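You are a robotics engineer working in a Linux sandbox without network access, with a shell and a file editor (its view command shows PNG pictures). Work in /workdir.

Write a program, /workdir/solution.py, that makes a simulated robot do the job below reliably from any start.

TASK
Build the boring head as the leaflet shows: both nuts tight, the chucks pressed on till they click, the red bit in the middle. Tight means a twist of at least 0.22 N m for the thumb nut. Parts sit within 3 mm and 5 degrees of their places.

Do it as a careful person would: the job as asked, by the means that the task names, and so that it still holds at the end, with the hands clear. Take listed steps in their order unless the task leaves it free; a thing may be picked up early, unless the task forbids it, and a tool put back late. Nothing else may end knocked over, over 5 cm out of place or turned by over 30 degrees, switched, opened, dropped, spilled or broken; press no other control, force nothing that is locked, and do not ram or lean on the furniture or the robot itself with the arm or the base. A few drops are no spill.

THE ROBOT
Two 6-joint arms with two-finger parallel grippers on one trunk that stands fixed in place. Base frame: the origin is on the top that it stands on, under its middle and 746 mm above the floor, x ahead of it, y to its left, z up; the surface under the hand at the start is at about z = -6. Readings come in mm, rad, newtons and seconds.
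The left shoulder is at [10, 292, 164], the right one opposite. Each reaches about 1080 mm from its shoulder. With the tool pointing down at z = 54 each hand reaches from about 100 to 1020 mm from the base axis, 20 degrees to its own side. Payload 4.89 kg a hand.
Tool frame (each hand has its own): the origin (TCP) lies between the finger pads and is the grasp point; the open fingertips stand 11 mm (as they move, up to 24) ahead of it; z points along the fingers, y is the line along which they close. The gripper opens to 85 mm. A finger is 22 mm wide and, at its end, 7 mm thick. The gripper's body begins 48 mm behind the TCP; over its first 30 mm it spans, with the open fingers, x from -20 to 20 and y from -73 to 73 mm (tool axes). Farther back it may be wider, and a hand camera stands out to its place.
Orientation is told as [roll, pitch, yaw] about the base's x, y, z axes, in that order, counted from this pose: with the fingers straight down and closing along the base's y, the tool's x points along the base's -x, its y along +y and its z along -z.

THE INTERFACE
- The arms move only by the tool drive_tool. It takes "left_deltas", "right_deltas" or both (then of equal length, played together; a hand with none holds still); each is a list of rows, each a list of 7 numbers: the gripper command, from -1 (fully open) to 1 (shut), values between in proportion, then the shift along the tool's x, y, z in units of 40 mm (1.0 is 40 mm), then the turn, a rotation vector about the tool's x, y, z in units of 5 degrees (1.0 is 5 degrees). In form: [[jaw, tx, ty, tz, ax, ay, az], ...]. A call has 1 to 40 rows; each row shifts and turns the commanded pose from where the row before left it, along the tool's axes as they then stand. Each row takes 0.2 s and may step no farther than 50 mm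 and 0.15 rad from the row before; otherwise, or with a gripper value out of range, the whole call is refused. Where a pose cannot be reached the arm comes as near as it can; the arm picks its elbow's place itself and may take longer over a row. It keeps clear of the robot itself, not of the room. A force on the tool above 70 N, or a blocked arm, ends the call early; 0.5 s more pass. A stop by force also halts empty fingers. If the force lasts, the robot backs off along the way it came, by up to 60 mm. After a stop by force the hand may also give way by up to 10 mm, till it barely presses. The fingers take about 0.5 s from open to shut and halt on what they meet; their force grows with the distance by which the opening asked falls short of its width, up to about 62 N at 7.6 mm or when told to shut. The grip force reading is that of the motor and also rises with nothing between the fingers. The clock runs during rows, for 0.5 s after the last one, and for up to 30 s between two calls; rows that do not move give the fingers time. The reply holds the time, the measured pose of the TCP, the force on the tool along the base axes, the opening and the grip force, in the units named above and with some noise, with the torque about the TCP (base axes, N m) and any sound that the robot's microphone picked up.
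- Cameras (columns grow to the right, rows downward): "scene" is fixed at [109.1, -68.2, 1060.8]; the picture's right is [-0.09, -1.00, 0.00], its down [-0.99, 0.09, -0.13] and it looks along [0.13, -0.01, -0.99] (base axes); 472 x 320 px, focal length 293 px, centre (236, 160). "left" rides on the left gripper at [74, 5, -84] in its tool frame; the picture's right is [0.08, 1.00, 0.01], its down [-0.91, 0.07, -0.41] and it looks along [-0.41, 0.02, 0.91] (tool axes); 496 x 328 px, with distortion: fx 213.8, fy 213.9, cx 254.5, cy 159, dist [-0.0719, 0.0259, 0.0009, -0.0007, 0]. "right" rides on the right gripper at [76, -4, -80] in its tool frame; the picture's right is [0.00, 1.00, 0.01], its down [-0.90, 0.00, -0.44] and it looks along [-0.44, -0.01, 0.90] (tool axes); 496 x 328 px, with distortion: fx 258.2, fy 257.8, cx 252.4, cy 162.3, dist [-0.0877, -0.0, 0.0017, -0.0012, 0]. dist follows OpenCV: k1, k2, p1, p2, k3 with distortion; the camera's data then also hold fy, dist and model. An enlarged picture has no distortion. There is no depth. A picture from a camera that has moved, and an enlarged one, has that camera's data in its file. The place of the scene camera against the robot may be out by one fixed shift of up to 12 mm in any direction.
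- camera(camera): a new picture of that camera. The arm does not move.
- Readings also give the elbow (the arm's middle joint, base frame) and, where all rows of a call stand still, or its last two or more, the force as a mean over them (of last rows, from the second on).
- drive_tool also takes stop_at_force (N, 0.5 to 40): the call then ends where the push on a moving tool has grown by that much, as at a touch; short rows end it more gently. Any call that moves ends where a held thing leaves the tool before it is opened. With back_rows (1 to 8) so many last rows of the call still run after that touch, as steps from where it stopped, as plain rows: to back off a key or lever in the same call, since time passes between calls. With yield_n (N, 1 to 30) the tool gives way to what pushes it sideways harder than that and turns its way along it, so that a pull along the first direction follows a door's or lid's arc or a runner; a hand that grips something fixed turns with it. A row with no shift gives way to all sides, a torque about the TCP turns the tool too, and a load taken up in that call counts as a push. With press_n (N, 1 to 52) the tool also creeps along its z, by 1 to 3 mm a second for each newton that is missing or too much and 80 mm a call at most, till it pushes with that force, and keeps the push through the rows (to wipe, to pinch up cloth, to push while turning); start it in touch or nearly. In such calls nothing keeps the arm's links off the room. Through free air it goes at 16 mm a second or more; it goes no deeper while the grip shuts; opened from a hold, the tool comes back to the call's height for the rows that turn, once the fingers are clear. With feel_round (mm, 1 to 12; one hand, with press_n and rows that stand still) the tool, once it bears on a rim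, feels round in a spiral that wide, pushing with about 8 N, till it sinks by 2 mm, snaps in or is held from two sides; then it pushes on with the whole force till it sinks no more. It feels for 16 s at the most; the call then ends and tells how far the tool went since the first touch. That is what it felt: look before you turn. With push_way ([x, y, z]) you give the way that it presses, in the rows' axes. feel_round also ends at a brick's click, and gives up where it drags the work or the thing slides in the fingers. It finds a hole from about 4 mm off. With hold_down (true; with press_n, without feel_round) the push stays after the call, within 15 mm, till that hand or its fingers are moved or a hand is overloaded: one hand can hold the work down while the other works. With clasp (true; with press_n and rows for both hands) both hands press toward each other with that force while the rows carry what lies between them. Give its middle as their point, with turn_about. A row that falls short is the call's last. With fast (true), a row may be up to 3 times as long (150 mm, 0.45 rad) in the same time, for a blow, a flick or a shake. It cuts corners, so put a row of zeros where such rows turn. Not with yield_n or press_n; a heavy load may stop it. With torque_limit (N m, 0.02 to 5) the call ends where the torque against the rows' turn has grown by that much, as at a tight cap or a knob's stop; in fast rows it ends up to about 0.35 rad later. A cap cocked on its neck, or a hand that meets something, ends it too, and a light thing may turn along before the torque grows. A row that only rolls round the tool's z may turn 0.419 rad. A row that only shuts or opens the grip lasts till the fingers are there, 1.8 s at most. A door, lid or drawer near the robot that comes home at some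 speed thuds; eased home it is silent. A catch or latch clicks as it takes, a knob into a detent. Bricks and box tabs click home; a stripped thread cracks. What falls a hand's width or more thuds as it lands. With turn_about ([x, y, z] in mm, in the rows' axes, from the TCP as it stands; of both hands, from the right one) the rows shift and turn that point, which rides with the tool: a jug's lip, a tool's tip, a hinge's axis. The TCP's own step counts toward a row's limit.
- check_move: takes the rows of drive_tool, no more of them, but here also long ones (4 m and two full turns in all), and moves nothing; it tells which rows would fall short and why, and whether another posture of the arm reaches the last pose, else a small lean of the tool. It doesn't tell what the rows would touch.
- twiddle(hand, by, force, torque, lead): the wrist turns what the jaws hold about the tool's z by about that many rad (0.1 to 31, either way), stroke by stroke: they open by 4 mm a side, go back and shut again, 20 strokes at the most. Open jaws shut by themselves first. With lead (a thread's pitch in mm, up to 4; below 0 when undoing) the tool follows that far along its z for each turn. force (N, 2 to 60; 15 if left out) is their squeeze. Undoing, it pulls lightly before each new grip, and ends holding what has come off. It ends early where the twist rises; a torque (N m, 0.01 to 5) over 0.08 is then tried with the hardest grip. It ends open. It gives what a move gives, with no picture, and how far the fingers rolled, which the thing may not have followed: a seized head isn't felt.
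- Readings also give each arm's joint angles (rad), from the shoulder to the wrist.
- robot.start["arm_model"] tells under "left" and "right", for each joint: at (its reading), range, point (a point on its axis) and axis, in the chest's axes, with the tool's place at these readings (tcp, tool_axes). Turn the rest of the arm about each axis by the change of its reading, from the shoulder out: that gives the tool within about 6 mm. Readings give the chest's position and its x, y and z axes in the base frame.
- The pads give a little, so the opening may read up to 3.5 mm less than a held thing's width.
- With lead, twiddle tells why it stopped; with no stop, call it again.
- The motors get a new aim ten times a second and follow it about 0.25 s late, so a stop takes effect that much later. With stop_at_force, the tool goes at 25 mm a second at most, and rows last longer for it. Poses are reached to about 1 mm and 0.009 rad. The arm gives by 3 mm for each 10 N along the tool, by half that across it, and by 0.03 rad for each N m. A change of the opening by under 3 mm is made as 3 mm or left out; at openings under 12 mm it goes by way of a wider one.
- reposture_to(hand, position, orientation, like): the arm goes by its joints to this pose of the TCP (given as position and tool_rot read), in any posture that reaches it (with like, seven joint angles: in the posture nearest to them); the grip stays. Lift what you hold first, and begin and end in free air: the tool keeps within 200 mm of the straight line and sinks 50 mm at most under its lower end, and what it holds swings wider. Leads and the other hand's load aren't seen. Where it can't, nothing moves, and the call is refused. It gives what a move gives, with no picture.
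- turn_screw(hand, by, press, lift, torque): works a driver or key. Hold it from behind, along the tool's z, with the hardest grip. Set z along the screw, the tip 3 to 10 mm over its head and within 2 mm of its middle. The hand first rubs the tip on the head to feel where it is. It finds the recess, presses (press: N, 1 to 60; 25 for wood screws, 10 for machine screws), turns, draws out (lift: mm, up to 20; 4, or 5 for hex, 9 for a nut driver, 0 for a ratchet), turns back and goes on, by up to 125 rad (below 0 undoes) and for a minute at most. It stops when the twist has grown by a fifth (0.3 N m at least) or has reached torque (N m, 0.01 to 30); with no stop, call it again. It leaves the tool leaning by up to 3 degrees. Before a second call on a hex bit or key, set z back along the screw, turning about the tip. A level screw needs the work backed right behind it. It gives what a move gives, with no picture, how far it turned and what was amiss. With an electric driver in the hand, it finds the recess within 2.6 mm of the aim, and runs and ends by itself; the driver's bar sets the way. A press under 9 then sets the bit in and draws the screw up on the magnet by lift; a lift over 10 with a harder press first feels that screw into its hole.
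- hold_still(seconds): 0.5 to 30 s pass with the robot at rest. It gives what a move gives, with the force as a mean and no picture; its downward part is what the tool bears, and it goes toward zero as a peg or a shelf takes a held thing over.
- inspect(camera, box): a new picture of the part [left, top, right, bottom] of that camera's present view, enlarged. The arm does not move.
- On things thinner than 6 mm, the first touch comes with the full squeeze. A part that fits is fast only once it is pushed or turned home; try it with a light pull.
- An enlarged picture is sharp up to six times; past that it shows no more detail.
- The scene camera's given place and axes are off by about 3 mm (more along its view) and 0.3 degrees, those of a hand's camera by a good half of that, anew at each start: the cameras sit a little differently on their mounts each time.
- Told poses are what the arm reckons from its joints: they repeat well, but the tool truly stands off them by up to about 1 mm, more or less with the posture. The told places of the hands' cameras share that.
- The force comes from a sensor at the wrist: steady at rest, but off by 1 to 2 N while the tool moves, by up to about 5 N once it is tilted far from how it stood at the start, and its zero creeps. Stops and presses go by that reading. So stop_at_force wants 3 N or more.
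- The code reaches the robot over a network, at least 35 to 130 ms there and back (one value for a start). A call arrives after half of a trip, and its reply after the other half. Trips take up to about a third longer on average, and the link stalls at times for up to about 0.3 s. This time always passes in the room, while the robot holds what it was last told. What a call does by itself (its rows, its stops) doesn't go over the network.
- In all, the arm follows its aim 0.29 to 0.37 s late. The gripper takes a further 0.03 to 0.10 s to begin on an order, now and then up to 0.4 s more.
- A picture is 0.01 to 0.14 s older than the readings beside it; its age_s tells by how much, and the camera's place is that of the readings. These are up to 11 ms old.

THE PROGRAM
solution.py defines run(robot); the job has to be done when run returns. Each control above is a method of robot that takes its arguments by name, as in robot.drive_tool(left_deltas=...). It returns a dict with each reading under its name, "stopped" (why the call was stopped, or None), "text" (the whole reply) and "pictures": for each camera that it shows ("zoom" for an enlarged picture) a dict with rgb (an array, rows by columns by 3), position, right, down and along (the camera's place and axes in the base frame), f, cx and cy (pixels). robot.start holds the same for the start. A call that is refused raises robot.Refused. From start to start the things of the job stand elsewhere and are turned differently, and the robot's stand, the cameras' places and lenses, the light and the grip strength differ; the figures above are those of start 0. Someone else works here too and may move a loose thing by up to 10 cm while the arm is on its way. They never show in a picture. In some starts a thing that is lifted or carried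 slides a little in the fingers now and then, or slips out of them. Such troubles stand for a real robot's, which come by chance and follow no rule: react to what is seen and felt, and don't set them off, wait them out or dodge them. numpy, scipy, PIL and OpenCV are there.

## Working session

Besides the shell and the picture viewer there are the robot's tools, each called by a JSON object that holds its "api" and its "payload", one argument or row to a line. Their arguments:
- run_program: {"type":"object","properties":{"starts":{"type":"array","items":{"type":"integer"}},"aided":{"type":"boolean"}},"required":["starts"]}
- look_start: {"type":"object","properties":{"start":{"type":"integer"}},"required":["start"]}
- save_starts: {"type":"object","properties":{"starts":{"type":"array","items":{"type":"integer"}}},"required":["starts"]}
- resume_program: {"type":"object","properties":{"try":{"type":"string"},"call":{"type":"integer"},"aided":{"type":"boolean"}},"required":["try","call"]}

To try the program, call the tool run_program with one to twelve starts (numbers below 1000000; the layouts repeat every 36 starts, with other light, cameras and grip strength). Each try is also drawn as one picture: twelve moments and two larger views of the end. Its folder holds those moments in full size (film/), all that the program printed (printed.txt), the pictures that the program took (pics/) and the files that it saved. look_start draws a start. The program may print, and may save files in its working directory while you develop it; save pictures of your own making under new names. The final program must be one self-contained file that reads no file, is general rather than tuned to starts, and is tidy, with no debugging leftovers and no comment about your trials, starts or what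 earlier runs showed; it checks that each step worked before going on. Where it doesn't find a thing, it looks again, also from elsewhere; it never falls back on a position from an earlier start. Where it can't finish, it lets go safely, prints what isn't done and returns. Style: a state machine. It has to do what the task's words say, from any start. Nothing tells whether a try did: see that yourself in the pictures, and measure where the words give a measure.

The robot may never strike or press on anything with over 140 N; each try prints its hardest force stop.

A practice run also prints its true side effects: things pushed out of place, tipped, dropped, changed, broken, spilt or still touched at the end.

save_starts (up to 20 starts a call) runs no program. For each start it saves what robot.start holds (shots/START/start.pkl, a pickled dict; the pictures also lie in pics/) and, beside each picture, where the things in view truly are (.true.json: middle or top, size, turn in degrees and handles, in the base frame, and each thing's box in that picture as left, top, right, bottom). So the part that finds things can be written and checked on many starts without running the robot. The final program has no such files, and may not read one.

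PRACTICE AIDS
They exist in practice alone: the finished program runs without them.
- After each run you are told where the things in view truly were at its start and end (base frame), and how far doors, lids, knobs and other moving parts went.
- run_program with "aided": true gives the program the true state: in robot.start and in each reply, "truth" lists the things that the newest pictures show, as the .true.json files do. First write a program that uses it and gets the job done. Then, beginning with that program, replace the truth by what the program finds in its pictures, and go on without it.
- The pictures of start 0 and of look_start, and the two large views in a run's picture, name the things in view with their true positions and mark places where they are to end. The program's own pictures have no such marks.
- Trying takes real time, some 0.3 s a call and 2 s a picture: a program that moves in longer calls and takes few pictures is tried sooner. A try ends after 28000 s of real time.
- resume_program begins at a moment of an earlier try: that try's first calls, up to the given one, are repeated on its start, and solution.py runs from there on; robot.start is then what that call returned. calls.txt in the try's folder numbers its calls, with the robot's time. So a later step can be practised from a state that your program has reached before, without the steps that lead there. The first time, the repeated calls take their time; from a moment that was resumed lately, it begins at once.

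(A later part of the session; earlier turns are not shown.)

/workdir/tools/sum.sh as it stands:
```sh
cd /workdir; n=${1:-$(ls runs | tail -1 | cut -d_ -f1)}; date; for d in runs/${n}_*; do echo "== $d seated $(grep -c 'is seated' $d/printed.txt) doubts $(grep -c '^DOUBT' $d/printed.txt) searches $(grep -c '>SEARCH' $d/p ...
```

{"api": "run_program", "payload": {
  "starts": [120,123,124,126,129,132,140,143,144,145,146,147],
  "aided": true
}}

```text
start 120: the program ran to its end; ended at 1910 s after 931 calls; force stops 0; side effects: none; picture: runs/037_start120/film.png
truly, at the start (base frame, mm): ball bearing middle [537.0, 143.0, -1.0], turned -48.0 degrees; geared spindle middle [522.0, 205.0, 26.0], turned -2.0 degrees; ball bearing middle [236.0, 72.0, -1.0], turned -11.0 degrees; geared spindle middle [169.0, 145.0, 26.0], turned -4.0 degrees; ball bearing middle [519.0, -11.0, -1.0], turned 33.0 degrees; geared spindle middle [133.0, 30.0, 26.0], turned -130.0 degrees; gear cover middle [401.0, -264.0, 9.0], turned 103.0 degrees; quick chuck middle [458.0, -30.0, 3.0], turned 54.0 degrees; quick chuck middle [388.0, 4.0, 3.0], turned 168.0 degrees; quick chuck middle [117.0, -147.0, 3.0], turned 80.0 degrees; thumb nut middle [262.0, 369.0, 1.0], turned 116.0 degrees; thumb nut middle [164.0, -67.0, 1.0], turned -16.0 degrees; head leaflet middle [659.0, -42.0, 122.0], turned -101.0 degrees
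truly, at the end (base frame, mm): ball bearing middle [286.0, -40.0, 25.0], turned -91.0 degrees; geared spindle middle [286.0, -40.0, 53.0], turned 2.0 degrees; ball bearing middle [303.0, 43.0, 25.0], turned 54.0 degrees; black dowel bit middle [286.0, -40.0, 128.0], turned -22.0 degrees; red dowel bit middle [295.0, 1.0, 128.0], turned -97.0 degrees; black dowel bit middle [303.0, 43.0, 128.0], turned -38.0 degrees; gear cover middle [294.0, 2.0, 41.0], turned 79.0 degrees; thick washer middle [276.0, -90.0, 59.0], turned -110.0 degrees; quick chuck middle [294.0, 1.0, 88.0], turned -33.0 degrees; quick chuck middle [286.0, -40.0, 88.0], turned -15.0 degrees; quick chuck middle [303.0, 43.0, 88.0], turned 125.0 degrees; thumb nut middle [313.0, 94.0, 70.0], turned -105.0 degrees; thumb nut middle [276.0, -91.0, 70.0], turned 79.0 degrees

start 123: the program ran to its end; ended at 2085 s after 868 calls; force stops 0; side effects: none; picture: runs/037_start123/film.png
truly, at the start (base frame, mm): ball bearing middle [218.0, 2.0, 5.0], turned -173.0 degrees; geared spindle middle [392.0, 26.0, 30.0], turned -3.0 degrees; ball bearing middle [120.0, -118.0, 5.0], turned -126.0 degrees; geared spindle middle [135.0, 38.0, 30.0], turned -116.0 degrees; ball bearing middle [195.0, 93.0, 5.0], turned 94.0 degrees; geared spindle middle [202.0, 252.0, 30.0], turned 155.0 degrees; red dowel bit middle [339.0, -425.0, 37.0], turned -90.0 degrees; gear cover middle [444.0, -166.0, 13.0], turned 102.0 degrees; thick washer middle [334.0, -253.0, 27.0], turned -87.0 degrees; thick washer middle [340.0, -310.0, 24.0], turned -85.0 degrees; quick chuck middle [479.0, 245.0, 9.0], turned -18.0 degrees; quick chuck middle [103.0, -257.0, 9.0], turned -6.0 degrees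; thumb nut middle [182.0, -268.0, 7.0], turned 69.0 degrees; thumb nut middle [361.0, -161.0, 7.0], turned 106.0 degrees; head leaflet middle [635.0, -150.0, 128.0], turned -82.0 degrees
truly, at the end (base frame, mm): geared spindle middle [289.0, -28.0, 54.0], turned -11.0 degrees; red dowel bit middle [339.0, -425.0, 37.0], turned -90.0 degrees; black dowel bit middle [339.0, -386.0, 37.0], turned -90.0 degrees; gear cover middle [289.0, -67.0, 43.0], turned 90.0 degrees; quick chuck middle [289.0, -106.0, 86.0], turned 90.0 degrees; quick chuck middle [289.0, -67.0, 86.0], turned -98.0 degrees; quick chuck middle [158.0, -424.0, 8.0], turned -96.0 degrees; thumb nut middle [289.0, -153.0, 69.0], turned 137.0 degrees; head leaflet middle [635.0, -150.0, 128.0], turned -82.0 degrees

start 124: the program ran to its end; ended at 1840 s after 802 calls; force stops 0; side effects: none; picture: runs/037_start124/film.png
truly, at the start (base frame, mm): ball bearing middle [453.0, 260.0, -2.0], turned -123.0 degrees; geared spindle middle [294.0, 412.0, 23.0], turned -110.0 degrees; ball bearing middle [129.0, 309.0, -2.0], turned -16.0 degrees; geared spindle middle [267.0, 216.0, 23.0], turned 67.0 degrees; ball bearing middle [190.0, 136.0, -2.0], turned -122.0 degrees; geared spindle middle [96.0, -36.0, 23.0], turned -66.0 degrees; black dowel bit middle [265.0, -326.0, 31.0], turned -100.0 degrees; gear cover middle [359.0, -20.0, 7.0], turned 89.0 degrees; thick washer middle [289.0, -194.0, 21.0], turned -100.0 degrees; thick washer middle [279.0, -251.0, 17.0], turned -97.0 degrees; quick chuck middle [361.0, -228.0, 2.0], turned -110.0 degrees; quick chuck middle [418.0, 146.0, 2.0], turned -98.0 degrees; thumb nut middle [99.0, -200.0, 0.0], turned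 54.0 degrees; thumb nut middle [174.0, -123.0, 0.0], turned 76.0 degrees; head leaflet middle [586.0, -70.0, 130.0], turned -96.0 degrees
truly, at the end (base frame, mm): ball bearing middle [273.0, -3.0, 22.0], turned -133.0 degrees; black dowel bit middle [265.0, -41.0, 118.0], turned -20.0 degrees; red dowel bit middle [272.0, -3.0, 118.0], turned -95.0 degrees; black dowel bit middle [279.0, 37.0, 118.0], turned -96.0 degrees; gear cover middle [272.0, -3.0, 37.0], turned 80.0 degrees; thick washer middle [257.0, -89.0, 54.0], turned -98.0 degrees; thick washer middle [287.0, 83.0, 54.0], turned -54.0 degrees; quick chuck middle [273.0, -3.0, 81.0], turned -29.0 degrees; quick chuck middle [265.0, -42.0, 81.0], turned -159.0 degrees; quick chuck middle [279.0, 37.0, 81.0], turned -114.0 degrees; thumb nut middle [288.0, 84.0, 64.0], turned -15.0 degrees; thumb nut middle [257.0, -89.0, 64.0], turned 49.0 degrees

start 126: the program ran to its end; ended at 2389 s after 1121 calls; force stops 0; side effects: none; picture: runs/037_start126/film.png
truly, at the start (base frame, mm): ball bearing middle [461.0, 96.0, 0.0], turned -21.0 degrees; geared spindle middle [461.0, 96.0, 27.0], turned 114.0 degrees; ball bearing middle [220.0, 78.0, 0.0], turned 101.0 degrees; geared spindle middle [462.0, 7.0, 26.0], turned 40.0 degrees; ball bearing middle [471.0, 203.0, 0.0], turned 66.0 degrees; geared spindle middle [239.0, 182.0, 26.0], turned 154.0 degrees; red dowel bit middle [231.0, -358.0, 34.0], turned -104.0 degrees; gear cover middle [369.0, -53.0, 9.0], turned -108.0 degrees; thick washer middle [275.0, -184.0, 23.0], turned -104.0 degrees; thick washer middle [264.0, -228.0, 23.0], turned -104.0 degrees; quick chuck middle [444.0, -131.0, 4.0], turned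 -176.0 degrees; quick chuck middle [459.0, -71.0, 4.0], turned 93.0 degrees; quick chuck middle [76.0, -146.0, 4.0], turned -120.0 degrees; thumb nut middle [185.0, 335.0, 2.0], turned -151.0 degrees; thumb nut middle [416.0, -208.0, 2.0], turned 107.0 degrees; head leaflet middle [613.0, -5.0, 118.0], turned -104.0 degrees
truly, at the end (base frame, mm): geared spindle middle [282.0, 46.0, 51.0], turned 101.0 degrees; geared spindle middle [262.0, -34.0, 51.0], turned -10.0 degrees; ball bearing middle [261.0, -34.0, 24.0], turned 13.0 degrees; black dowel bit middle [262.0, -34.0, 124.0], turned -74.0 degrees; red dowel bit middle [272.0, 6.0, 124.0], turned -92.0 degrees; black dowel bit middle [281.0, 46.0, 124.0], turned -89.0 degrees; gear cover middle [272.0, 6.0, 40.0], turned -104.0 degrees; thick washer middle [294.0, 93.0, 57.0], turned 2.0 degrees; quick chuck middle [271.0, 6.0, 85.0], turned 112.0 degrees; quick chuck middle [262.0, -34.0, 85.0], turned -86.0 degrees; quick chuck middle [281.0, 46.0, 85.0], turned -51.0 degrees; thumb nut middle [249.0, -82.0, 67.0], turned 33.0 degrees; thumb nut middle [294.0, 93.0, 67.0], turned 43.0 degrees

start 129: the program ran to its end; ended at 2222 s after 1094 calls; force stops 0; side effects: none; picture: runs/037_start129/film.png
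truly, at the start (base frame, mm): ball bearing middle [231.0, -138.0, -2.0], turned 127.0 degrees; geared spindle middle [460.0, 156.0, 22.0], turned -154.0 degrees; ball bearing middle [473.0, -65.0, -2.0], turned -143.0 degrees; geared spindle middle [180.0, 342.0, 22.0], turned -179.0 degrees; ball bearing middle [470.0, 7.0, -2.0], turned -66.0 degrees; geared spindle middle [175.0, 239.0, 22.0], turned 99.0 degrees; black dowel bit middle [323.0, -307.0, 29.0], turned -92.0 degrees; gear cover middle [395.0, 100.0, 7.0], turned 91.0 degrees; thick washer middle [328.0, -145.0, 20.0], turned -92.0 degrees; thick washer middle [328.0, -203.0, 13.0], turned -92.0 degrees; quick chuck middle [182.0, 84.0, 2.0], turned -113.0 degrees; quick chuck middle [478.0, 301.0, 2.0], turned -103.0 degrees; quick chuck middle [228.0, -32.0, 2.0], turned -93.0 degrees; thumb nut middle [267.0, 285.0, 0.0], turned -17.0 degrees; thumb nut middle [58.0, 110.0, 0.0], turned -1.0 degrees; head leaflet middle [640.0, -9.0, 131.0], turned -95.0 degrees
truly, at the end (base frame, mm): geared spindle middle [282.0, 11.0, 45.0], turned -169.0 degrees; ball bearing middle [282.0, 11.0, 21.0], turned -144.0 degrees; ball bearing middle [284.0, 85.0, 21.0], turned -52.0 degrees; black dowel bit middle [282.0, 11.0, 110.0], turned -76.0 degrees; red dowel bit middle [283.0, 48.0, 110.0], turned -78.0 degrees; black dowel bit middle [284.0, 85.0, 110.0], turned -15.0 degrees; gear cover middle [283.0, 48.0, 34.0], turned 89.0 degrees; thick washer middle [284.0, 129.0, 50.0], turned -138.0 degrees; quick chuck middle [282.0, 11.0, 75.0], turned -90.0 degrees; quick chuck middle [284.0, 85.0, 75.0], turned 141.0 degrees; quick chuck middle [283.0, 48.0, 75.0], turned 82.0 degrees; thumb nut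 middle [281.0, -34.0, 59.0], turned 38.0 degrees; thumb nut middle [285.0, 129.0, 59.0], turned 65.0 degrees

start 132: the program ran to its end; ended at 1965 s after 897 calls; force stops 0; side effects: none; picture: runs/037_start132/film.png
truly, at the start (base frame, mm): ball bearing middle [127.0, -125.0, 1.0], turned 43.0 degrees; geared spindle middle [200.0, 70.0, 27.0], turned 119.0 degrees; ball bearing middle [450.0, -56.0, 1.0], turned -171.0 degrees; geared spindle middle [309.0, 105.0, 27.0], turned 174.0 degrees; ball bearing middle [202.0, -278.0, 1.0], turned 85.0 degrees; geared spindle middle [453.0, 67.0, 27.0], turned -15.0 degrees; black dowel bit middle [241.0, -418.0, 34.0], turned -103.0 degrees; red dowel bit middle [223.0, -496.0, 34.0], turned -103.0 degrees; black dowel bit middle [232.0, -457.0, 34.0], turned -103.0 degrees; gear cover middle [399.0, -177.0, 10.0], turned -112.0 degrees; thick washer middle [250.0, -370.0, 24.0], turned -107.0 degrees; quick chuck middle [128.0, -23.0, 5.0], turned 81.0 degrees; quick chuck middle [329.0, -403.0, 5.0], turned 80.0 degrees; quick chuck middle [286.0, -527.0, 5.0], turned -149.0 degrees; thumb nut middle [251.0, 136.0, 3.0], turned -108.0 degrees; thumb nut middle [104.0, 68.0, 3.0], turned -114.0 degrees
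truly, at the end (base frame, mm): geared spindle middle [247.0, -173.0, 52.0], turned -54.0 degrees; black dowel bit middle [247.0, -173.0, 122.0], turned -101.0 degrees; red dowel bit middle [256.0, -134.0, 122.0], turned -13.0 degrees; black dowel bit middle [265.0, -95.0, 122.0], turned -73.0 degrees; gear cover middle [256.0, -133.0, 40.0], turned -103.0 degrees; thick washer middle [236.0, -220.0, 57.0], turned -99.0 degrees; quick chuck middle [247.0, -173.0, 84.0], turned -170.0 degrees; quick chuck middle [256.0, -134.0, 84.0], turned -91.0 degrees; quick chuck middle [265.0, -95.0, 84.0], turned 126.0 degrees; thumb nut middle [236.0, -220.0, 67.0], turned -161.0 degrees; thumb nut middle [276.0, -49.0, 67.0], turned -138.0 degrees

start 140: the program ran to its end; ended at 1855 s after 926 calls; force stops 0; side effects: none; picture: runs/037_start140/film.png
truly, at the start (base frame, mm): ball bearing middle [232.0, 58.0, -3.0], turned 171.0 degrees; geared spindle middle [238.0, 332.0, 25.0], turned 173.0 degrees; ball bearing middle [449.0, 95.0, -3.0], turned 172.0 degrees; geared spindle middle [269.0, 181.0, 25.0], turned -159.0 degrees; ball bearing middle [29.0, 72.0, -3.0], turned -175.0 degrees; geared spindle middle [175.0, -28.0, 25.0], turned -19.0 degrees; gear cover middle [460.0, -108.0, 7.0], turned 79.0 degrees; thick washer middle [301.0, -237.0, 22.0], turned -102.0 degrees; quick chuck middle [116.0, -161.0, 2.0], turned 26.0 degrees; quick chuck middle [372.0, -287.0, 2.0], turned 116.0 degrees; quick chuck middle [353.0, -120.0, 2.0], turned -67.0 degrees; thumb nut middle [381.0, -59.0, -1.0], turned 74.0 degrees; thumb nut middle [113.0, -10.0, -1.0], turned -65.0 degrees; head leaflet middle [652.0, -126.0, 124.0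], turned -101.0 degrees
truly, at the end (base frame, mm): ball bearing middle [286.0, -53.0, 23.0], turned 148.0 degrees; black dowel bit middle [279.0, -95.0, 127.0], turned -13.0 degrees; red dowel bit middle [286.0, -53.0, 127.0], turned -95.0 degrees; black dowel bit middle [293.0, -11.0, 127.0], turned -50.0 degrees; gear cover middle [286.0, -53.0, 39.0], turned 80.0 degrees; thick washer middle [270.0, -147.0, 57.0], turned -79.0 degrees; quick chuck middle [286.0, -53.0, 86.0], turned -168.0 degrees; quick chuck middle [293.0, -12.0, 86.0], turned -22.0 degrees; quick chuck middle [279.0, -95.0, 86.0], turned 98.0 degrees; thumb nut middle [269.0, -146.0, 68.0], turned -118.0 degrees; thumb nut middle [302.0, 39.0, 68.0], turned 141.0 degrees

start 143: the program ran to its end; ended at 3330 s after 1582 calls; force stops 0; side effects: bh spindle2 on the floor; picture: runs/037_start143/film.png
truly, at the start (base frame, mm): ball bearing middle [208.0, -18.0, -3.0], turned -124.0 degrees; geared spindle middle [475.0, 220.0, 21.0], turned 92.0 degrees; geared spindle middle [72.0, -66.0, 21.0], turned -167.0 degrees; ball bearing middle [161.0, -157.0, -3.0], turned -27.0 degrees; geared spindle middle [203.0, 195.0, 21.0], turned 134.0 degrees; black dowel bit middle [295.0, -454.0, 29.0], turned -94.0 degrees; red dowel bit middle [292.0, -493.0, 29.0], turned -94.0 degrees; black dowel bit middle [290.0, -531.0, 29.0], turned -94.0 degrees; gear cover middle [394.0, -135.0, 6.0], turned 76.0 degrees; thick washer middle [301.0, -364.0, 19.0], turned -94.0 degrees; thick washer middle [298.0, -407.0, 19.0], turned -94.0 degrees; quick chuck middle [131.0, -230.0, 1.0], turned 37.0 degrees; quick chuck middle [232.0, -338.0, 1.0], turned 154.0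 degrees; quick chuck middle [211.0, -408.0, 1.0], turned -111.0 degrees; thumb nut middle [373.0, 257.0, -1.0], turned 2.0 degrees; thumb nut middle [253.0, 115.0, -1.0], turned -149.0 degrees
truly, at the end (base frame, mm): ball bearing middle [261.0, -211.0, 20.0], turned -172.0 degrees; geared spindle middle [263.0, -172.0, 45.0], turned -4.0 degrees; geared spindle middle [266.0, -134.0, 45.0], turned 165.0 degrees; ball bearing middle [263.0, -172.0, 20.0], turned -75.0 degrees; geared spindle middle [-709.0, 261.0, -733.0], turned 74.0 degrees; black dowel bit middle [295.0, -454.0, 29.0], turned -94.0 degrees; red dowel bit middle [292.0, -493.0, 29.0], turned -94.0 degrees; gear cover middle [394.0, -135.0, 6.0], turned 76.0 degrees; thick washer middle [301.0, -364.0, 19.0], turned -94.0 degrees; thick washer middle [298.0, -407.0, 19.0], turned -94.0 degrees; quick chuck middle [131.0, -230.0, 1.0], turned 37.0 degrees; quick chuck middle [232.0, -338.0, 1.0], turned 154.0 degrees; quick chuck middle [211.0, -408.0, 1.0], turned -111.0 degrees; thumb nut middle [373.0, 257.0, -1.0], turned 2.0 degrees; thumb nut middle [253.0, 115.0, -1.0], turned -149.0 degrees; head leaflet middle [598.0, -111.0, 126.0], turned -96.0 degrees

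start 144: the program ran to its end; ended at 3478 s after 1542 calls; force stops 0; side effects: none; picture: runs/037_start144/film.png
truly, at the start (base frame, mm): ball bearing middle [461.0, 129.0, -1.0], turned -87.0 degrees; geared spindle middle [256.0, 110.0, 24.0], turned 139.0 degrees; ball bearing middle [353.0, -212.0, -1.0], turned 156.0 degrees; geared spindle middle [388.0, -1.0, 24.0], turned -2.0 degrees; ball bearing middle [383.0, 301.0, -1.0], turned -122.0 degrees; geared spindle middle [437.0, -196.0, 24.0], turned 36.0 degrees; gear cover middle [490.0, -6.0, 8.0], turned 77.0 degrees; quick chuck middle [143.0, -160.0, 3.0], turned -123.0 degrees; quick chuck middle [180.0, -87.0, 3.0], turned -108.0 degrees; quick chuck middle [359.0, -312.0, 3.0], turned -71.0 degrees; thumb nut middle [190.0, 21.0, 1.0], turned -137.0 degrees; thumb nut middle [217.0, -252.0, 1.0], turned -1.0 degrees; head leaflet middle [625.0, -177.0, 137.0], turned -99.0 degrees
truly, at the end (base frame, mm): ball bearing middle [282.0, -95.0, 22.0], turned -143.0 degrees; geared spindle middle [290.0, -58.0, 47.0], turned -23.0 degrees; ball bearing middle [290.0, -58.0, 22.0], turned 157.0 degrees; geared spindle middle [282.0, -95.0, 47.0], turned 59.0 degrees; black dowel bit middle [276.0, -132.0, 114.0], turned -105.0 degrees; red dowel bit middle [282.0, -95.0, 114.0], turned -96.0 degrees; black dowel bit middle [289.0, -58.0, 114.0], turned -26.0 degrees; gear cover middle [283.0, -95.0, 36.0], turned 79.0 degrees; quick chuck middle [282.0, -95.0, 78.0], turned 27.0 degrees; quick chuck middle [276.0, -133.0, 78.0], turned -172.0 degrees; quick chuck middle [290.0, -58.0, 78.0], turned 101.0 degrees; thumb nut middle [267.0, -178.0, 62.0], turned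 118.0 degrees; thumb nut middle [297.0, -13.0, 62.0], turned -45.0 degrees

start 145: the program ran to its end; ended at 2149 s after 1011 calls; force stops 0; side effects: none; picture: runs/037_start145/film.png
truly, at the start (base frame, mm): ball bearing middle [415.0, -121.0, 4.0], turned -107.0 degrees; geared spindle middle [153.0, 254.0, 31.0], turned 16.0 degrees; geared spindle middle [366.0, 288.0, 15.0], turned 44.0 degrees; geared spindle middle [187.0, -34.0, 31.0], turned -25.0 degrees; black dowel bit middle [369.0, -263.0, 39.0], turned -79.0 degrees; red dowel bit middle [386.0, -348.0, 39.0], turned -79.0 degrees; black dowel bit middle [378.0, -305.0, 39.0], turned -79.0 degrees; gear cover middle [394.0, 44.0, 14.0], turned 82.0 degrees; thick washer middle [353.0, -167.0, 28.0], turned -72.0 degrees; thick washer middle [359.0, -210.0, 29.0], turned -79.0 degrees; quick chuck middle [274.0, -233.0, 8.0], turned 82.0 degrees; quick chuck middle [176.0, -275.0, 8.0], turned -150.0 degrees; quick chuck middle [510.0, -218.0, 8.0], turned -142.0 degrees; thumb nut middle [140.0, 189.0, 6.0], turned -156.0 degrees; thumb nut middle [442.0, -164.0, 6.0], turned 55.0 degrees; head leaflet middle [627.0, 88.0, 130.0], turned -79.0 degrees
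truly, at the end (base frame, mm): ball bearing middle [265.0, 2.0, 30.0], turned -142.0 degrees; geared spindle middle [274.0, -40.0, 58.0], turned 134.0 degrees; black dowel bit middle [274.0, -40.0, 134.0], turned -7.0 degrees; red dowel bit middle [266.0, 3.0, 134.0], turned -7.0 degrees; black dowel bit middle [257.0, 45.0, 134.0], turned 8.0 degrees; gear cover middle [265.0, 3.0, 46.0], turned 101.0 degrees; thick washer middle [284.0, -91.0, 64.0], turned 65.0 degrees; thick washer middle [247.0, 95.0, 64.0], turned -97.0 degrees; quick chuck middle [257.0, 45.0, 93.0], turned -145.0 degrees; quick chuck middle [265.0, 3.0, 93.0], turned 159.0 degrees; quick chuck middle [274.0, -40.0, 93.0], turned 155.0 degrees; thumb nut middle [284.0, -91.0, 75.0], turned 5.0 degrees; thumb nut middle [246.0, 95.0, 75.0], turned -65.0 degrees

start 146: the program ran to its end; ended at 1951 s after 941 calls; force stops 0; side effects: none; picture: runs/037_start146/film.png
truly, at the start (base frame, mm): ball bearing middle [225.0, 50.0, -2.0], turned 20.0 degrees; geared spindle middle [492.0, 395.0, 22.0], turned 82.0 degrees; ball bearing middle [416.0, -88.0, -2.0], turned -43.0 degrees; geared spindle middle [110.0, 131.0, 22.0], turned 152.0 degrees; ball bearing middle [417.0, 413.0, -2.0], turned 137.0 degrees; geared spindle middle [125.0, 201.0, 22.0], turned -87.0 degrees; gear cover middle [523.0, 152.0, 7.0], turned 59.0 degrees; quick chuck middle [230.0, 196.0, 2.0], turned 167.0 degrees; quick chuck middle [399.0, 47.0, 2.0], turned -6.0 degrees; quick chuck middle [490.0, -152.0, 2.0], turned -67.0 degrees; thumb nut middle [245.0, 273.0, 0.0], turned -67.0 degrees; thumb nut middle [399.0, -23.0, 0.0], turned -154.0 degrees; head leaflet middle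 [674.0, -67.0, 116.0], turned -102.0 degrees
truly, at the end (base frame, mm): geared spindle middle [307.0, -20.0, 46.0], turned -89.0 degrees; ball bearing middle [319.0, 54.0, 21.0], turned 127.0 degrees; black dowel bit middle [307.0, -20.0, 113.0], turned -33.0 degrees; red dowel bit middle [313.0, 17.0, 113.0], turned -95.0 degrees; black dowel bit middle [319.0, 54.0, 113.0], turned -11.0 degrees; gear cover middle [313.0, 17.0, 35.0], turned 81.0 degrees; quick chuck middle [319.0, 54.0, 77.0], turned 162.0 degrees; quick chuck middle [313.0, 17.0, 77.0], turned -147.0 degrees; quick chuck middle [307.0, -20.0, 77.0], turned 66.0 degrees; thumb nut middle [326.0, 99.0, 61.0], turned 50.0 degrees; thumb nut middle [299.0, -65.0, 61.0], turned -10.0 degrees

start 147: the program ran to its end; ended at 2373 s after 1059 calls; force stops 0; side effects: none; picture: runs/037_start147/film.png
truly, at the start (base frame, mm): ball bearing middle [119.0, -40.0, 1.0], turned 82.0 degrees; geared spindle middle [119.0, 140.0, 25.0], turned -59.0 degrees; ball bearing middle [495.0, 78.0, 1.0], turned -82.0 degrees; geared spindle middle [511.0, 203.0, 25.0], turned -1.0 degrees; ball bearing middle [192.0, 102.0, 1.0], turned 140.0 degrees; geared spindle middle [200.0, 162.0, 25.0], turned -16.0 degrees; black dowel bit middle [336.0, -352.0, 33.0], turned -95.0 degrees; red dowel bit middle [340.0, -314.0, 33.0], turned -95.0 degrees; black dowel bit middle [343.0, -276.0, 33.0], turned -95.0 degrees; gear cover middle [443.0, -168.0, 10.0], turned -116.0 degrees; thick washer middle [353.0, -190.0, 23.0], turned -97.0 degrees; thick washer middle [348.0, -229.0, 23.0], turned -95.0 degrees; quick chuck middle [208.0, -157.0, 5.0], turned 143.0 degrees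; quick chuck middle [273.0, -139.0, 5.0], turned 131.0 degrees; quick chuck middle [380.0, -508.0, 5.0], turned 167.0 degrees; thumb nut middle [121.0, 57.0, 3.0], turned 129.0 degrees
truly, at the end (base frame, mm): ball bearing middle [316.0, -32.0, 24.0], turned -88.0 degrees; geared spindle middle [316.0, -31.0, 49.0], turned -20.0 degrees; black dowel bit middle [323.0, 44.0, 116.0], turned -87.0 degrees; red dowel bit middle [320.0, 7.0, 116.0], turned 128.0 degrees; black dowel bit middle [316.0, -31.0, 116.0], turned -86.0 degrees; gear cover middle [320.0, 7.0, 38.0], turned -95.0 degrees; quick chuck middle [320.0, 7.0, 80.0], turned 138.0 degrees; quick chuck middle [316.0, -31.0, 80.0], turned 104.0 degrees; quick chuck middle [323.0, 44.0, 80.0], turned -47.0 degrees; thumb nut middle [327.0, 90.0, 64.0], turned -67.0 degrees; thumb nut middle [312.0, -77.0, 64.0], turned -71.0 degrees
```

```bash
cd /workdir && sh tools/sum.sh 037 | grep -v "DROPPED\|let go" | cut -c1-130
```

```text
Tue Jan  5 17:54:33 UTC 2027
== runs/037_start120 seated 17 doubts 3 searches 6 END sim 1910s real 3154s cpu 410s
1 PICK: the fingers shut to 0.0 mm, which is not the bearing's width
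1 PICK: the spindle has slipped from the fingers
1 PICK: the chuck has slipped from the fingers
== runs/037_start123 seated 13 doubts 3 searches 22 END sim 2082s real 3420s cpu 574s
1 PICK: the fingers shut to 19.3 mm, which is not the chuck's width
1 PICK: the fingers met something over the chuck
1 APPROACH: the left hand did not get where it was sent (stopped in row 25 (left hand): the arm was blocked (arm near the robot's 
1 EXAMINE: there is no way to park the left arm
1 DOUBT:  chuck 0.69 [ 157.6 -424.8    9. ] t93 y-1
12 SEARCH: there is no way to park the left arm
1 SystemError: dev limit
== runs/037_start124 seated 17 doubts 2 searches 2 END sim 1840s real 2970s cpu 434s
== runs/037_start126 seated 16 doubts 9 searches 37 END sim 2389s real 3590s cpu 504s
1 INSERT: the bearing has slipped from the fingers
1 LAY_DOWN: the chuck has slipped from the fingers
1 INSERT: the black bit has slipped from the fingers
== runs/037_start129 seated 17 doubts 10 searches 14 END sim 2222s real 3441s cpu 474s
1 PICK: the fingers shut to 0.0 mm, which is not the bearing's width
1 DOUBT:  black bit 0.50 [ 322.2 -305.9   25.2] t5 y-0
1 DOUBT:  black bit 0.51 [ 323.1 -269.2   25.2] t5 y-0
== runs/037_start132 seated 17 doubts 2 searches 4 END sim 1964s real 2969s cpu 337s
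1 INSERT: the washer has slipped from the fingers
== runs/037_start140 seated 17 doubts 4 searches 5 END sim 1855s real 2976s cpu 371s
2 PICK: the chuck has slipped from the fingers
== runs/037_start143 seated 5 doubts 5 searches 171 END sim 3329s real 5105s cpu 1441s
1 SystemError: dev limit
== runs/037_start144 seated 17 doubts 14 searches 86 END sim 3478s real 5235s cpu 1193s
1 DOUBT:  spindle 0.50 [276.7  31.3  24.2] t7 y-3
1 DOUBT:  black bit 0.51 [ 281.6 -379.4   46.6] t1 y-3
== runs/037_start145 seated 17 doubts 1 searches 2 END sim 2149s real 3401s cpu 466s
1 APPROACH: the right hand has no way to take the bearing
1 PICK: the bearing has slipped from the fingers
1 LAY_DOWN: the chuck has slipped from the fingers
1 PICK: the chuck has slipped from the fingers
== runs/037_start146 seated 17 doubts 4 searches 13 END sim 1950s real 3074s cpu 471s
1 LAY_DOWN: the chuck has slipped from the fingers
== runs/037_start147 seated 17 doubts 6 searches 10 END sim 2373s real 3803s cpu 655s
1 PICK: the fingers shut to 30.1 mm, which is not the red bit's width
1 PICK: the red bit has slipped from the fingers
```

```bash
cd /workdir && n=$(grep -n "did not get where" runs/037_start123/printed.txt | head -1 | cut -d: -f1); sed -n "$((n-50)),$((n+30))p" runs/037_start123/printed.txt | cut -c1-330
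```

```text
PICK: the fingers shut to 19.3 mm, which is not the chuck's width
1838s #770 >RECOVER r chuck
1841s #773 >EXAMINE r chuck
   plans 141 14.3s 59.9 (46, 23, 90, 1.5) o71 False
   plans 65 6.8s 63.8 (46, 23, 90, 1.5) o71 False
   confirm chuck 0.75 [ 157.5 -424.4    9. ] t93 y-0 moved [-23.7  -0.    0. ] TRUE[ 0.5  0.4 -1. ] t92
1894s #783 >APPROACH l chuck
   plans 29 10.4s 56.0 (21, 8, 115, 4) o35 False
   confirm chuck 0.74 [ 157.5 -424.4    9. ] t93 y-1 moved [-0.1 -0.1  0. ] TRUE[ 0.5  0.4 -1. ] t92
   plans 29 11.0s 54.6 (21, 8, 115, 4) o35 False
     x 4 left hand would fall short: row 4 (row 4: the arm would meet the robot's body; short by 54.0 mm and 0.017 rad; another posture of the arm reaches the 
     x 4 left hand would fall short: row 4 (row 4: the arm would meet the robot's body; short by 54.0 mm and 0.017 rad; another posture of the arm reaches the 
     x 3 left hand would fall short: row 3 (row 3: the arm would meet the robot's body; short by 55.0 mm and 0.0 rad; another posture of the arm reaches the la
     x 6 left hand would fall short: row 6 (row 6: the arm would meet the robot's body; short by 53.0 mm and 0.0 rad; another posture of the arm reaches the la
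     x 4 left hand would fall short: row 2, 3, 4 (row 2: the arm would meet the robot's body; short by 6.0 mm and 0.087 rad; no clear posture reaches the last 
     x 6 left hand would fall short: row 3, 4, 5, 6 (row 3: the arm would meet the robot's body; short by 1.0 mm and 0.052 rad; another posture of the arm reac
     x 6 left hand would fall short: row 1, 2, 3, 4, 5, 6 (row 1: the arm would meet the robot's body; short by 5.0 mm and 0.087 rad; no clear posture reaches 
     x 4 left hand would fall short: row 1, 2, 3, 4 (row 1: the arm would meet the robot's body; short by 2.0 mm and 0.087 rad; another posture of the arm reac
     x 4 left hand would fall short: row 2, 3, 4 (row 2: the arm would meet the robot's body; short by 0.0 mm and 0.052 rad; another posture of the arm reaches
     x 4 left hand would fall short: row 2, 3, 4 (row 2: the arm would meet the robot's body; short by 1.0 mm and 0.07 rad; another posture of the arm reaches 
     x 4 left hand would fall short: row 4 (row 4: the arm would meet the robot's body; short by 55.0 mm and 0.052 rad; another posture of the arm reaches the 
     x 4 left hand would fall short: row 2, 3, 4 (row 2: the arm would meet the robot's body; short by 6.0 mm and 0.087 rad; no clear posture reaches the last 
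     x 35 left hand would fall short: row 35 (row 35: the arm would meet the robot's body; short by 57.0 mm and 0.0 rad; another posture of the arm reaches the 
     x 6 left hand would fall short: row 1, 2, 3, 4, 5, 6 (row 1: the arm would meet the robot's body; short by 5.0 mm and 0.087 rad; no clear posture reaches 
     x 3 left hand would fall short: row 1, 2, 3 (row 1: the arm would meet the robot's body; short by 6.0 mm and 0.017 rad; no clear posture reaches the last 
     x 6 left hand would fall short: row 4, 5, 6 (row 4: the arm would meet the robot's body; short by 4.0 mm and 0.07 rad; no clear posture reaches the last p
     x 5 left hand would fall short: row 1, 2, 3, 4, 5 (row 1: the arm would meet the robot's body; short by 8.0 mm and 0.122 rad; no clear posture reaches the
     x 6 left hand would fall short: row 2, 3, 4, 5, 6 (row 2: the arm would meet the robot's body; short by 3.0 mm and 0.122 rad; another posture of the arm r
     x 6 left hand would fall short: row 3, 4, 5, 6 (row 3: the arm would meet the robot's body; short by 1.0 mm and 0.14 rad; another posture of the arm reach
     x 6 left hand would fall short: row 3, 4, 5, 6 (row 3: the arm would meet the robot's body; short by 1.0 mm and 0.122 rad; another posture of the arm reac
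     x 6 left hand would fall short: row 3, 4, 5, 6 (row 3: the arm would meet the robot's body; short by 0.0 mm and 0.157 rad; another posture of the arm reac
     x 10 left hand would fall short: row 10 (row 10: the arm would meet the robot's body; short by 53.0 mm and 0.017 rad; another posture of the arm reaches th
     x 10 left hand would fall short: row 10 (row 10: the arm would meet the robot's body; short by 53.0 mm and 0.017 rad; another posture of the arm reaches th
     x 2 left hand would fall short: row 2 (row 2: the arm would meet the robot's body; short by 53.0 mm and 0.0 rad; another posture of the arm reaches the la
   PLAN 71 (21, 8, 115, 4) o35 lean23 skew0
1943s #813 >PICK l chuck
  #814 dr stop_5 p[ 179.4 -425.9   78.8] F[-1  1  2] o34.7  ["left hand out of reach, approached as far as the arm can: row 3 (row 3: the arm would meet the robot's body; short by 4.0 mm and 0.0 rad)"]
PICK: the fingers met something over the chuck
1944s #814 >RECOVER l chuck
1945s #815 >EXAMINE l chuck
   plans 29 10.2s 54.7 (21, 8, 115, 4) o35 False
   plans 28 3.3s 78.1 (21, 12, 135, 1) o35 False
     x 28 left hand would fall short: row 1, 3, 4, 5, 6 (row 1: the arm would meet the other arm; short by 10.0 mm and 0.0 rad; no clear posture reaches the las
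   confirm chuck 0.69 [ 157.6 -424.8    9. ] t93 y-1 moved [ 0.1 -0.4  0. ] TRUE[ 0.4  0.8 -1. ] t92
1969s #822 >APPROACH l chuck
   plans 29 10.5s 55.8 (21, 8, 115, 4) o35 False
     x 31 left hand would fall short: row 12, 13, 14, 15, 16, 17, 18, 19, 20, 21, 22, 23, 24, 25, 26, 27, 28, 29, 30, 31 (row 12: the arm would meet the robot's
     x 31 left hand would fall short: row 12, 13, 14, 15, 16, 17, 18, 19, 20, 21, 22, 23, 24, 25, 26, 27, 28, 29, 30, 31 (row 12: the arm would meet the robot's
     x 31 left hand would fall short: row 11, 12, 13, 14, 15, 16, 17, 18, 19, 20, 21, 22, 23, 24, 25, 26, 27, 28, 29, 30, 31 (row 11: the arm would meet the rob
  #827 dr  p[ 190.3 -428.4   83.2] F[-1  0  2] o34.7 the arm was blocked (arm near the robot's body) 
APPROACH: the left hand did not get where it was sent (stopped in row 25 (left hand): the arm was blocked (arm near the robot's body); the commanded pose is now the measured one)
1987s #827 >RECOVER l chuck
     x 1 left hand would fall short: row 1 (row 1: the arm would meet the other arm; short by 10.0 mm and 0.0 rad; no clear posture reaches the last pose from 
     x 1 left hand would fall short: row 1 (row 1: the arm would meet the other arm; short by 11.0 mm and 0.0 rad; no clear posture reaches the last pose from 
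1988s #830 >EXAMINE l chuck
   plans 29 11.4s 54.7 (21, 8, 115, 4) o35 False
   plans 28 3.4s 78.1 (21, 12, 135, 1) o35 False
     x 12 right hand would fall short: row 9, 10, 11 (row 9: the arm would meet the other arm; short by 9.0 mm and 0.035 rad; no clear posture reaches the last 
     x 28 right hand would fall short: row 21, 22, 23, 24, 25, 26, 27 (row 21: the arm would meet the other arm; short by 4.0 mm and 0.017 rad; no clear posture
EXAMINE: there is no way to park the left arm
1988s #832 >RECOVER r chuck
DOUBT:  chuck 0.69 [ 157.6 -424.8    9. ] t93 y-1
2010s #833 >SEARCH r chuck
     x 12 right hand would fall short: row 9, 10, 11 (row 9: the arm would meet the other arm; short by 9.0 mm and 0.035 rad; no clear posture reaches the last 
     x 28 right hand would fall short: row 21, 22, 23, 24, 25, 26, 27 (row 21: the arm would meet the other arm; short by 4.0 mm and 0.017 rad; no clear posture
SEARCH: there is no way to park the left arm
2010s #835 >RECOVER r chuck
2016s #836 >SEARCH r chuck
     x 12 right hand would fall short: row 9, 10, 11 (row 9: the arm would meet the other arm; short by 9.0 mm and 0.035 rad; no clear posture reaches the last 
     x 28 right hand would fall short: row 21, 22, 23, 24, 25, 26, 27 (row 21: the arm would meet the other arm; short by 4.0 mm and 0.017 rad; no clear posture
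SEARCH: there is no way to park the left arm
2016s #838 >RECOVER r chuck
2024s #839 >SEARCH r chuck
     x 12 right hand would fall short: row 9, 10, 11 (row 9: the arm would meet the other arm; short by 9.0 mm and 0.035 rad; no clear posture reaches the last 
     x 28 right hand would fall short: row 21, 22, 23, 24, 25, 26, 27 (row 21: the arm would meet the other arm; short by 4.0 mm and 0.017 rad; no clear posture
SEARCH: there is no way to park the left arm
2024s #841 >RECOVER r chuck
2031s #842 >SEARCH r chuck
     x 12 right hand would fall short: row 9, 10, 11 (row 9: the arm would meet the other arm; short by 9.0 mm and 0.035 rad; no clear posture reaches the last 
     x 28 right hand would fall short: row 21, 22, 23, 24, 25, 26, 27 (row 21: the arm would meet the other arm; short by 4.0 mm and 0.017 rad; no clear posture
SEARCH: there is no way to park the left arm
```

```bash
cd /workdir && grep -n -B6 -A12 "DROPPED: spindle" runs/037_start143/printed.txt | cut -c1-200 | tail -24; echo; grep -nE "DROPPED|DOUBT|is seated" runs/037_start144/printed.txt | cut -c1-120
```

```text
121-   found spindle 0.65 [ 193.5 -112.5   17.4] t37 y-45 LACKS []
122-440s #268 >EXAMINE l spindle
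123-   plans 21 0.8s 3.4 (10, 44, 0, 0) o24 True
124-   plans 20 0.7s 3.5 (10, 44, 0, 0) o24 True
--
152-   plans 16 0.4s 1.1 (10, 30, 0, 0) o24 True
153-   PLAN 1 (10, 30, 0, 0) o24 lean0 skew0
154-530s #315 >PICK l spindle
155-  #316 dr stop_5 p[201.7 194.6  45.2] F[0 0 0] o23.7  
156-537s #320 >INSERT l spindle
157-  #322 dr  p[281.5 -65.1 149.7] F[0 0 0] o18.5  ['heard: thud']
158:DROPPED: spindle 0.79 [281.5 -64.9 126.4] t0 y8
159-  #323 dr  p[281.6 -65.1 149.7] F[0 0 0] o0.0  ['heard: thud']
160-INSERT: let go
161-542s #323 >RECOVER l spindle
162-545s #326 >EXAMINE l spindle
163-   plans 18 0.6s 1.5 (10, 30, 0, 0) o24 True
164-   plans 18 0.6s 1.7 (10, 30, 0, 0) o24 True
165-   confirm spindle 0.00 [281.5 -64.9  27.3] t0 y8 moved [0. 0. 0.] TRUE[-15.5 -69.1  17.7] t0
166-DOUBT:  spindle 0.00 [281.5 -64.9  27.3] t0 y8
167-560s #334 >SEARCH r spindle
168-   found  LACKS ['spindle']
169-565s #340 >SEARCH r spindle
170-   found  LACKS ['spindle']

40:The bearing at -38 mm is seated.
65:The bearing at +0 mm is seated.
79:DROPPED: bearing 0.84 [394.7 221.7 106.7] t0 y1
86:DOUBT:  bearing 0.00 [394.6 221.7  18.8] t0 y1
110:The bearing at +38 mm is seated.
132:The spindle at +38 mm is seated.
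147:DROPPED: spindle 0.75 [283.7 -13.8 129.1] t0 y20
154:DOUBT:  spindle 0.00 [283.7 -13.8  52.2] t0 y20
159:DOUBT:  spindle 0.50 [276.7  31.3  24.2] t7 y-3
164:DOUBT:  spindle 0.49 [276.6  31.6  21.7] t6 y19
169:DOUBT:  spindle 0.29 [286.7  19.6  25.7] t37 y178
220:The spindle at +0 mm is seated.
224:DOUBT:  spindle 0.44 [276.2  32.5  21.4] t0 y19
254:DOUBT:  spindle 0.44 [276.2  32.4  21.4] t0 y20
265:DOUBT:  spindle 0.45 [276.7  32.5  21.6] t3 y19
290:DOUBT:  spindle 0.00 [246.4 -16.6  20. ] t37 y134
297:DOUBT:  spindle 0.46 [275.4  31.6  25.9] t5 y-3
375:The spindle at -38 mm is seated.
394:The cover at +0 mm is seated.
413:The washer at -84 mm is seated.
432:The washer at +84 mm is seated.
446:DROPPED: nut 0.75 [ 267.9 -177.1   98.8] t0 y-10
453:DOUBT:  nut 0.40 [ 270.8 -181.8   64.8] t90 y-99
478:The nut at -84 mm is seated.
502:The nut at +84 mm is seated.
530:DROPPED: chuck 0.72 [195.4  17.7 143.1] t0 y-30
537:DOUBT:  chuck 0.00 [195.5  17.7  15.7] t0 y-30
584:The chuck at -38 mm is seated.
597:DROPPED: chuck 0.76 [ 142.5 -159.6   58.1] t93 y62
647:The chuck at +0 mm is seated.
683:The chuck at +38 mm is seated.
696:DROPPED: black bit 0.73 [ 281.  -379.4   86.7] t1 y-2
703:DOUBT:  black bit 0.51 [ 281.6 -379.4   46.6] t1 y-3
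723:The black bit at -38 mm is seated.
742:The red bit at +0 mm is seated.
755:DROPPED: black bit 0.73 [ 266.5 -453.5   88. ] t0 y-0
762:DOUBT:  black bit 0.47 [ 266.4 -453.6   46.2] t0 y-1
782:The black bit at +38 mm is seated.
```

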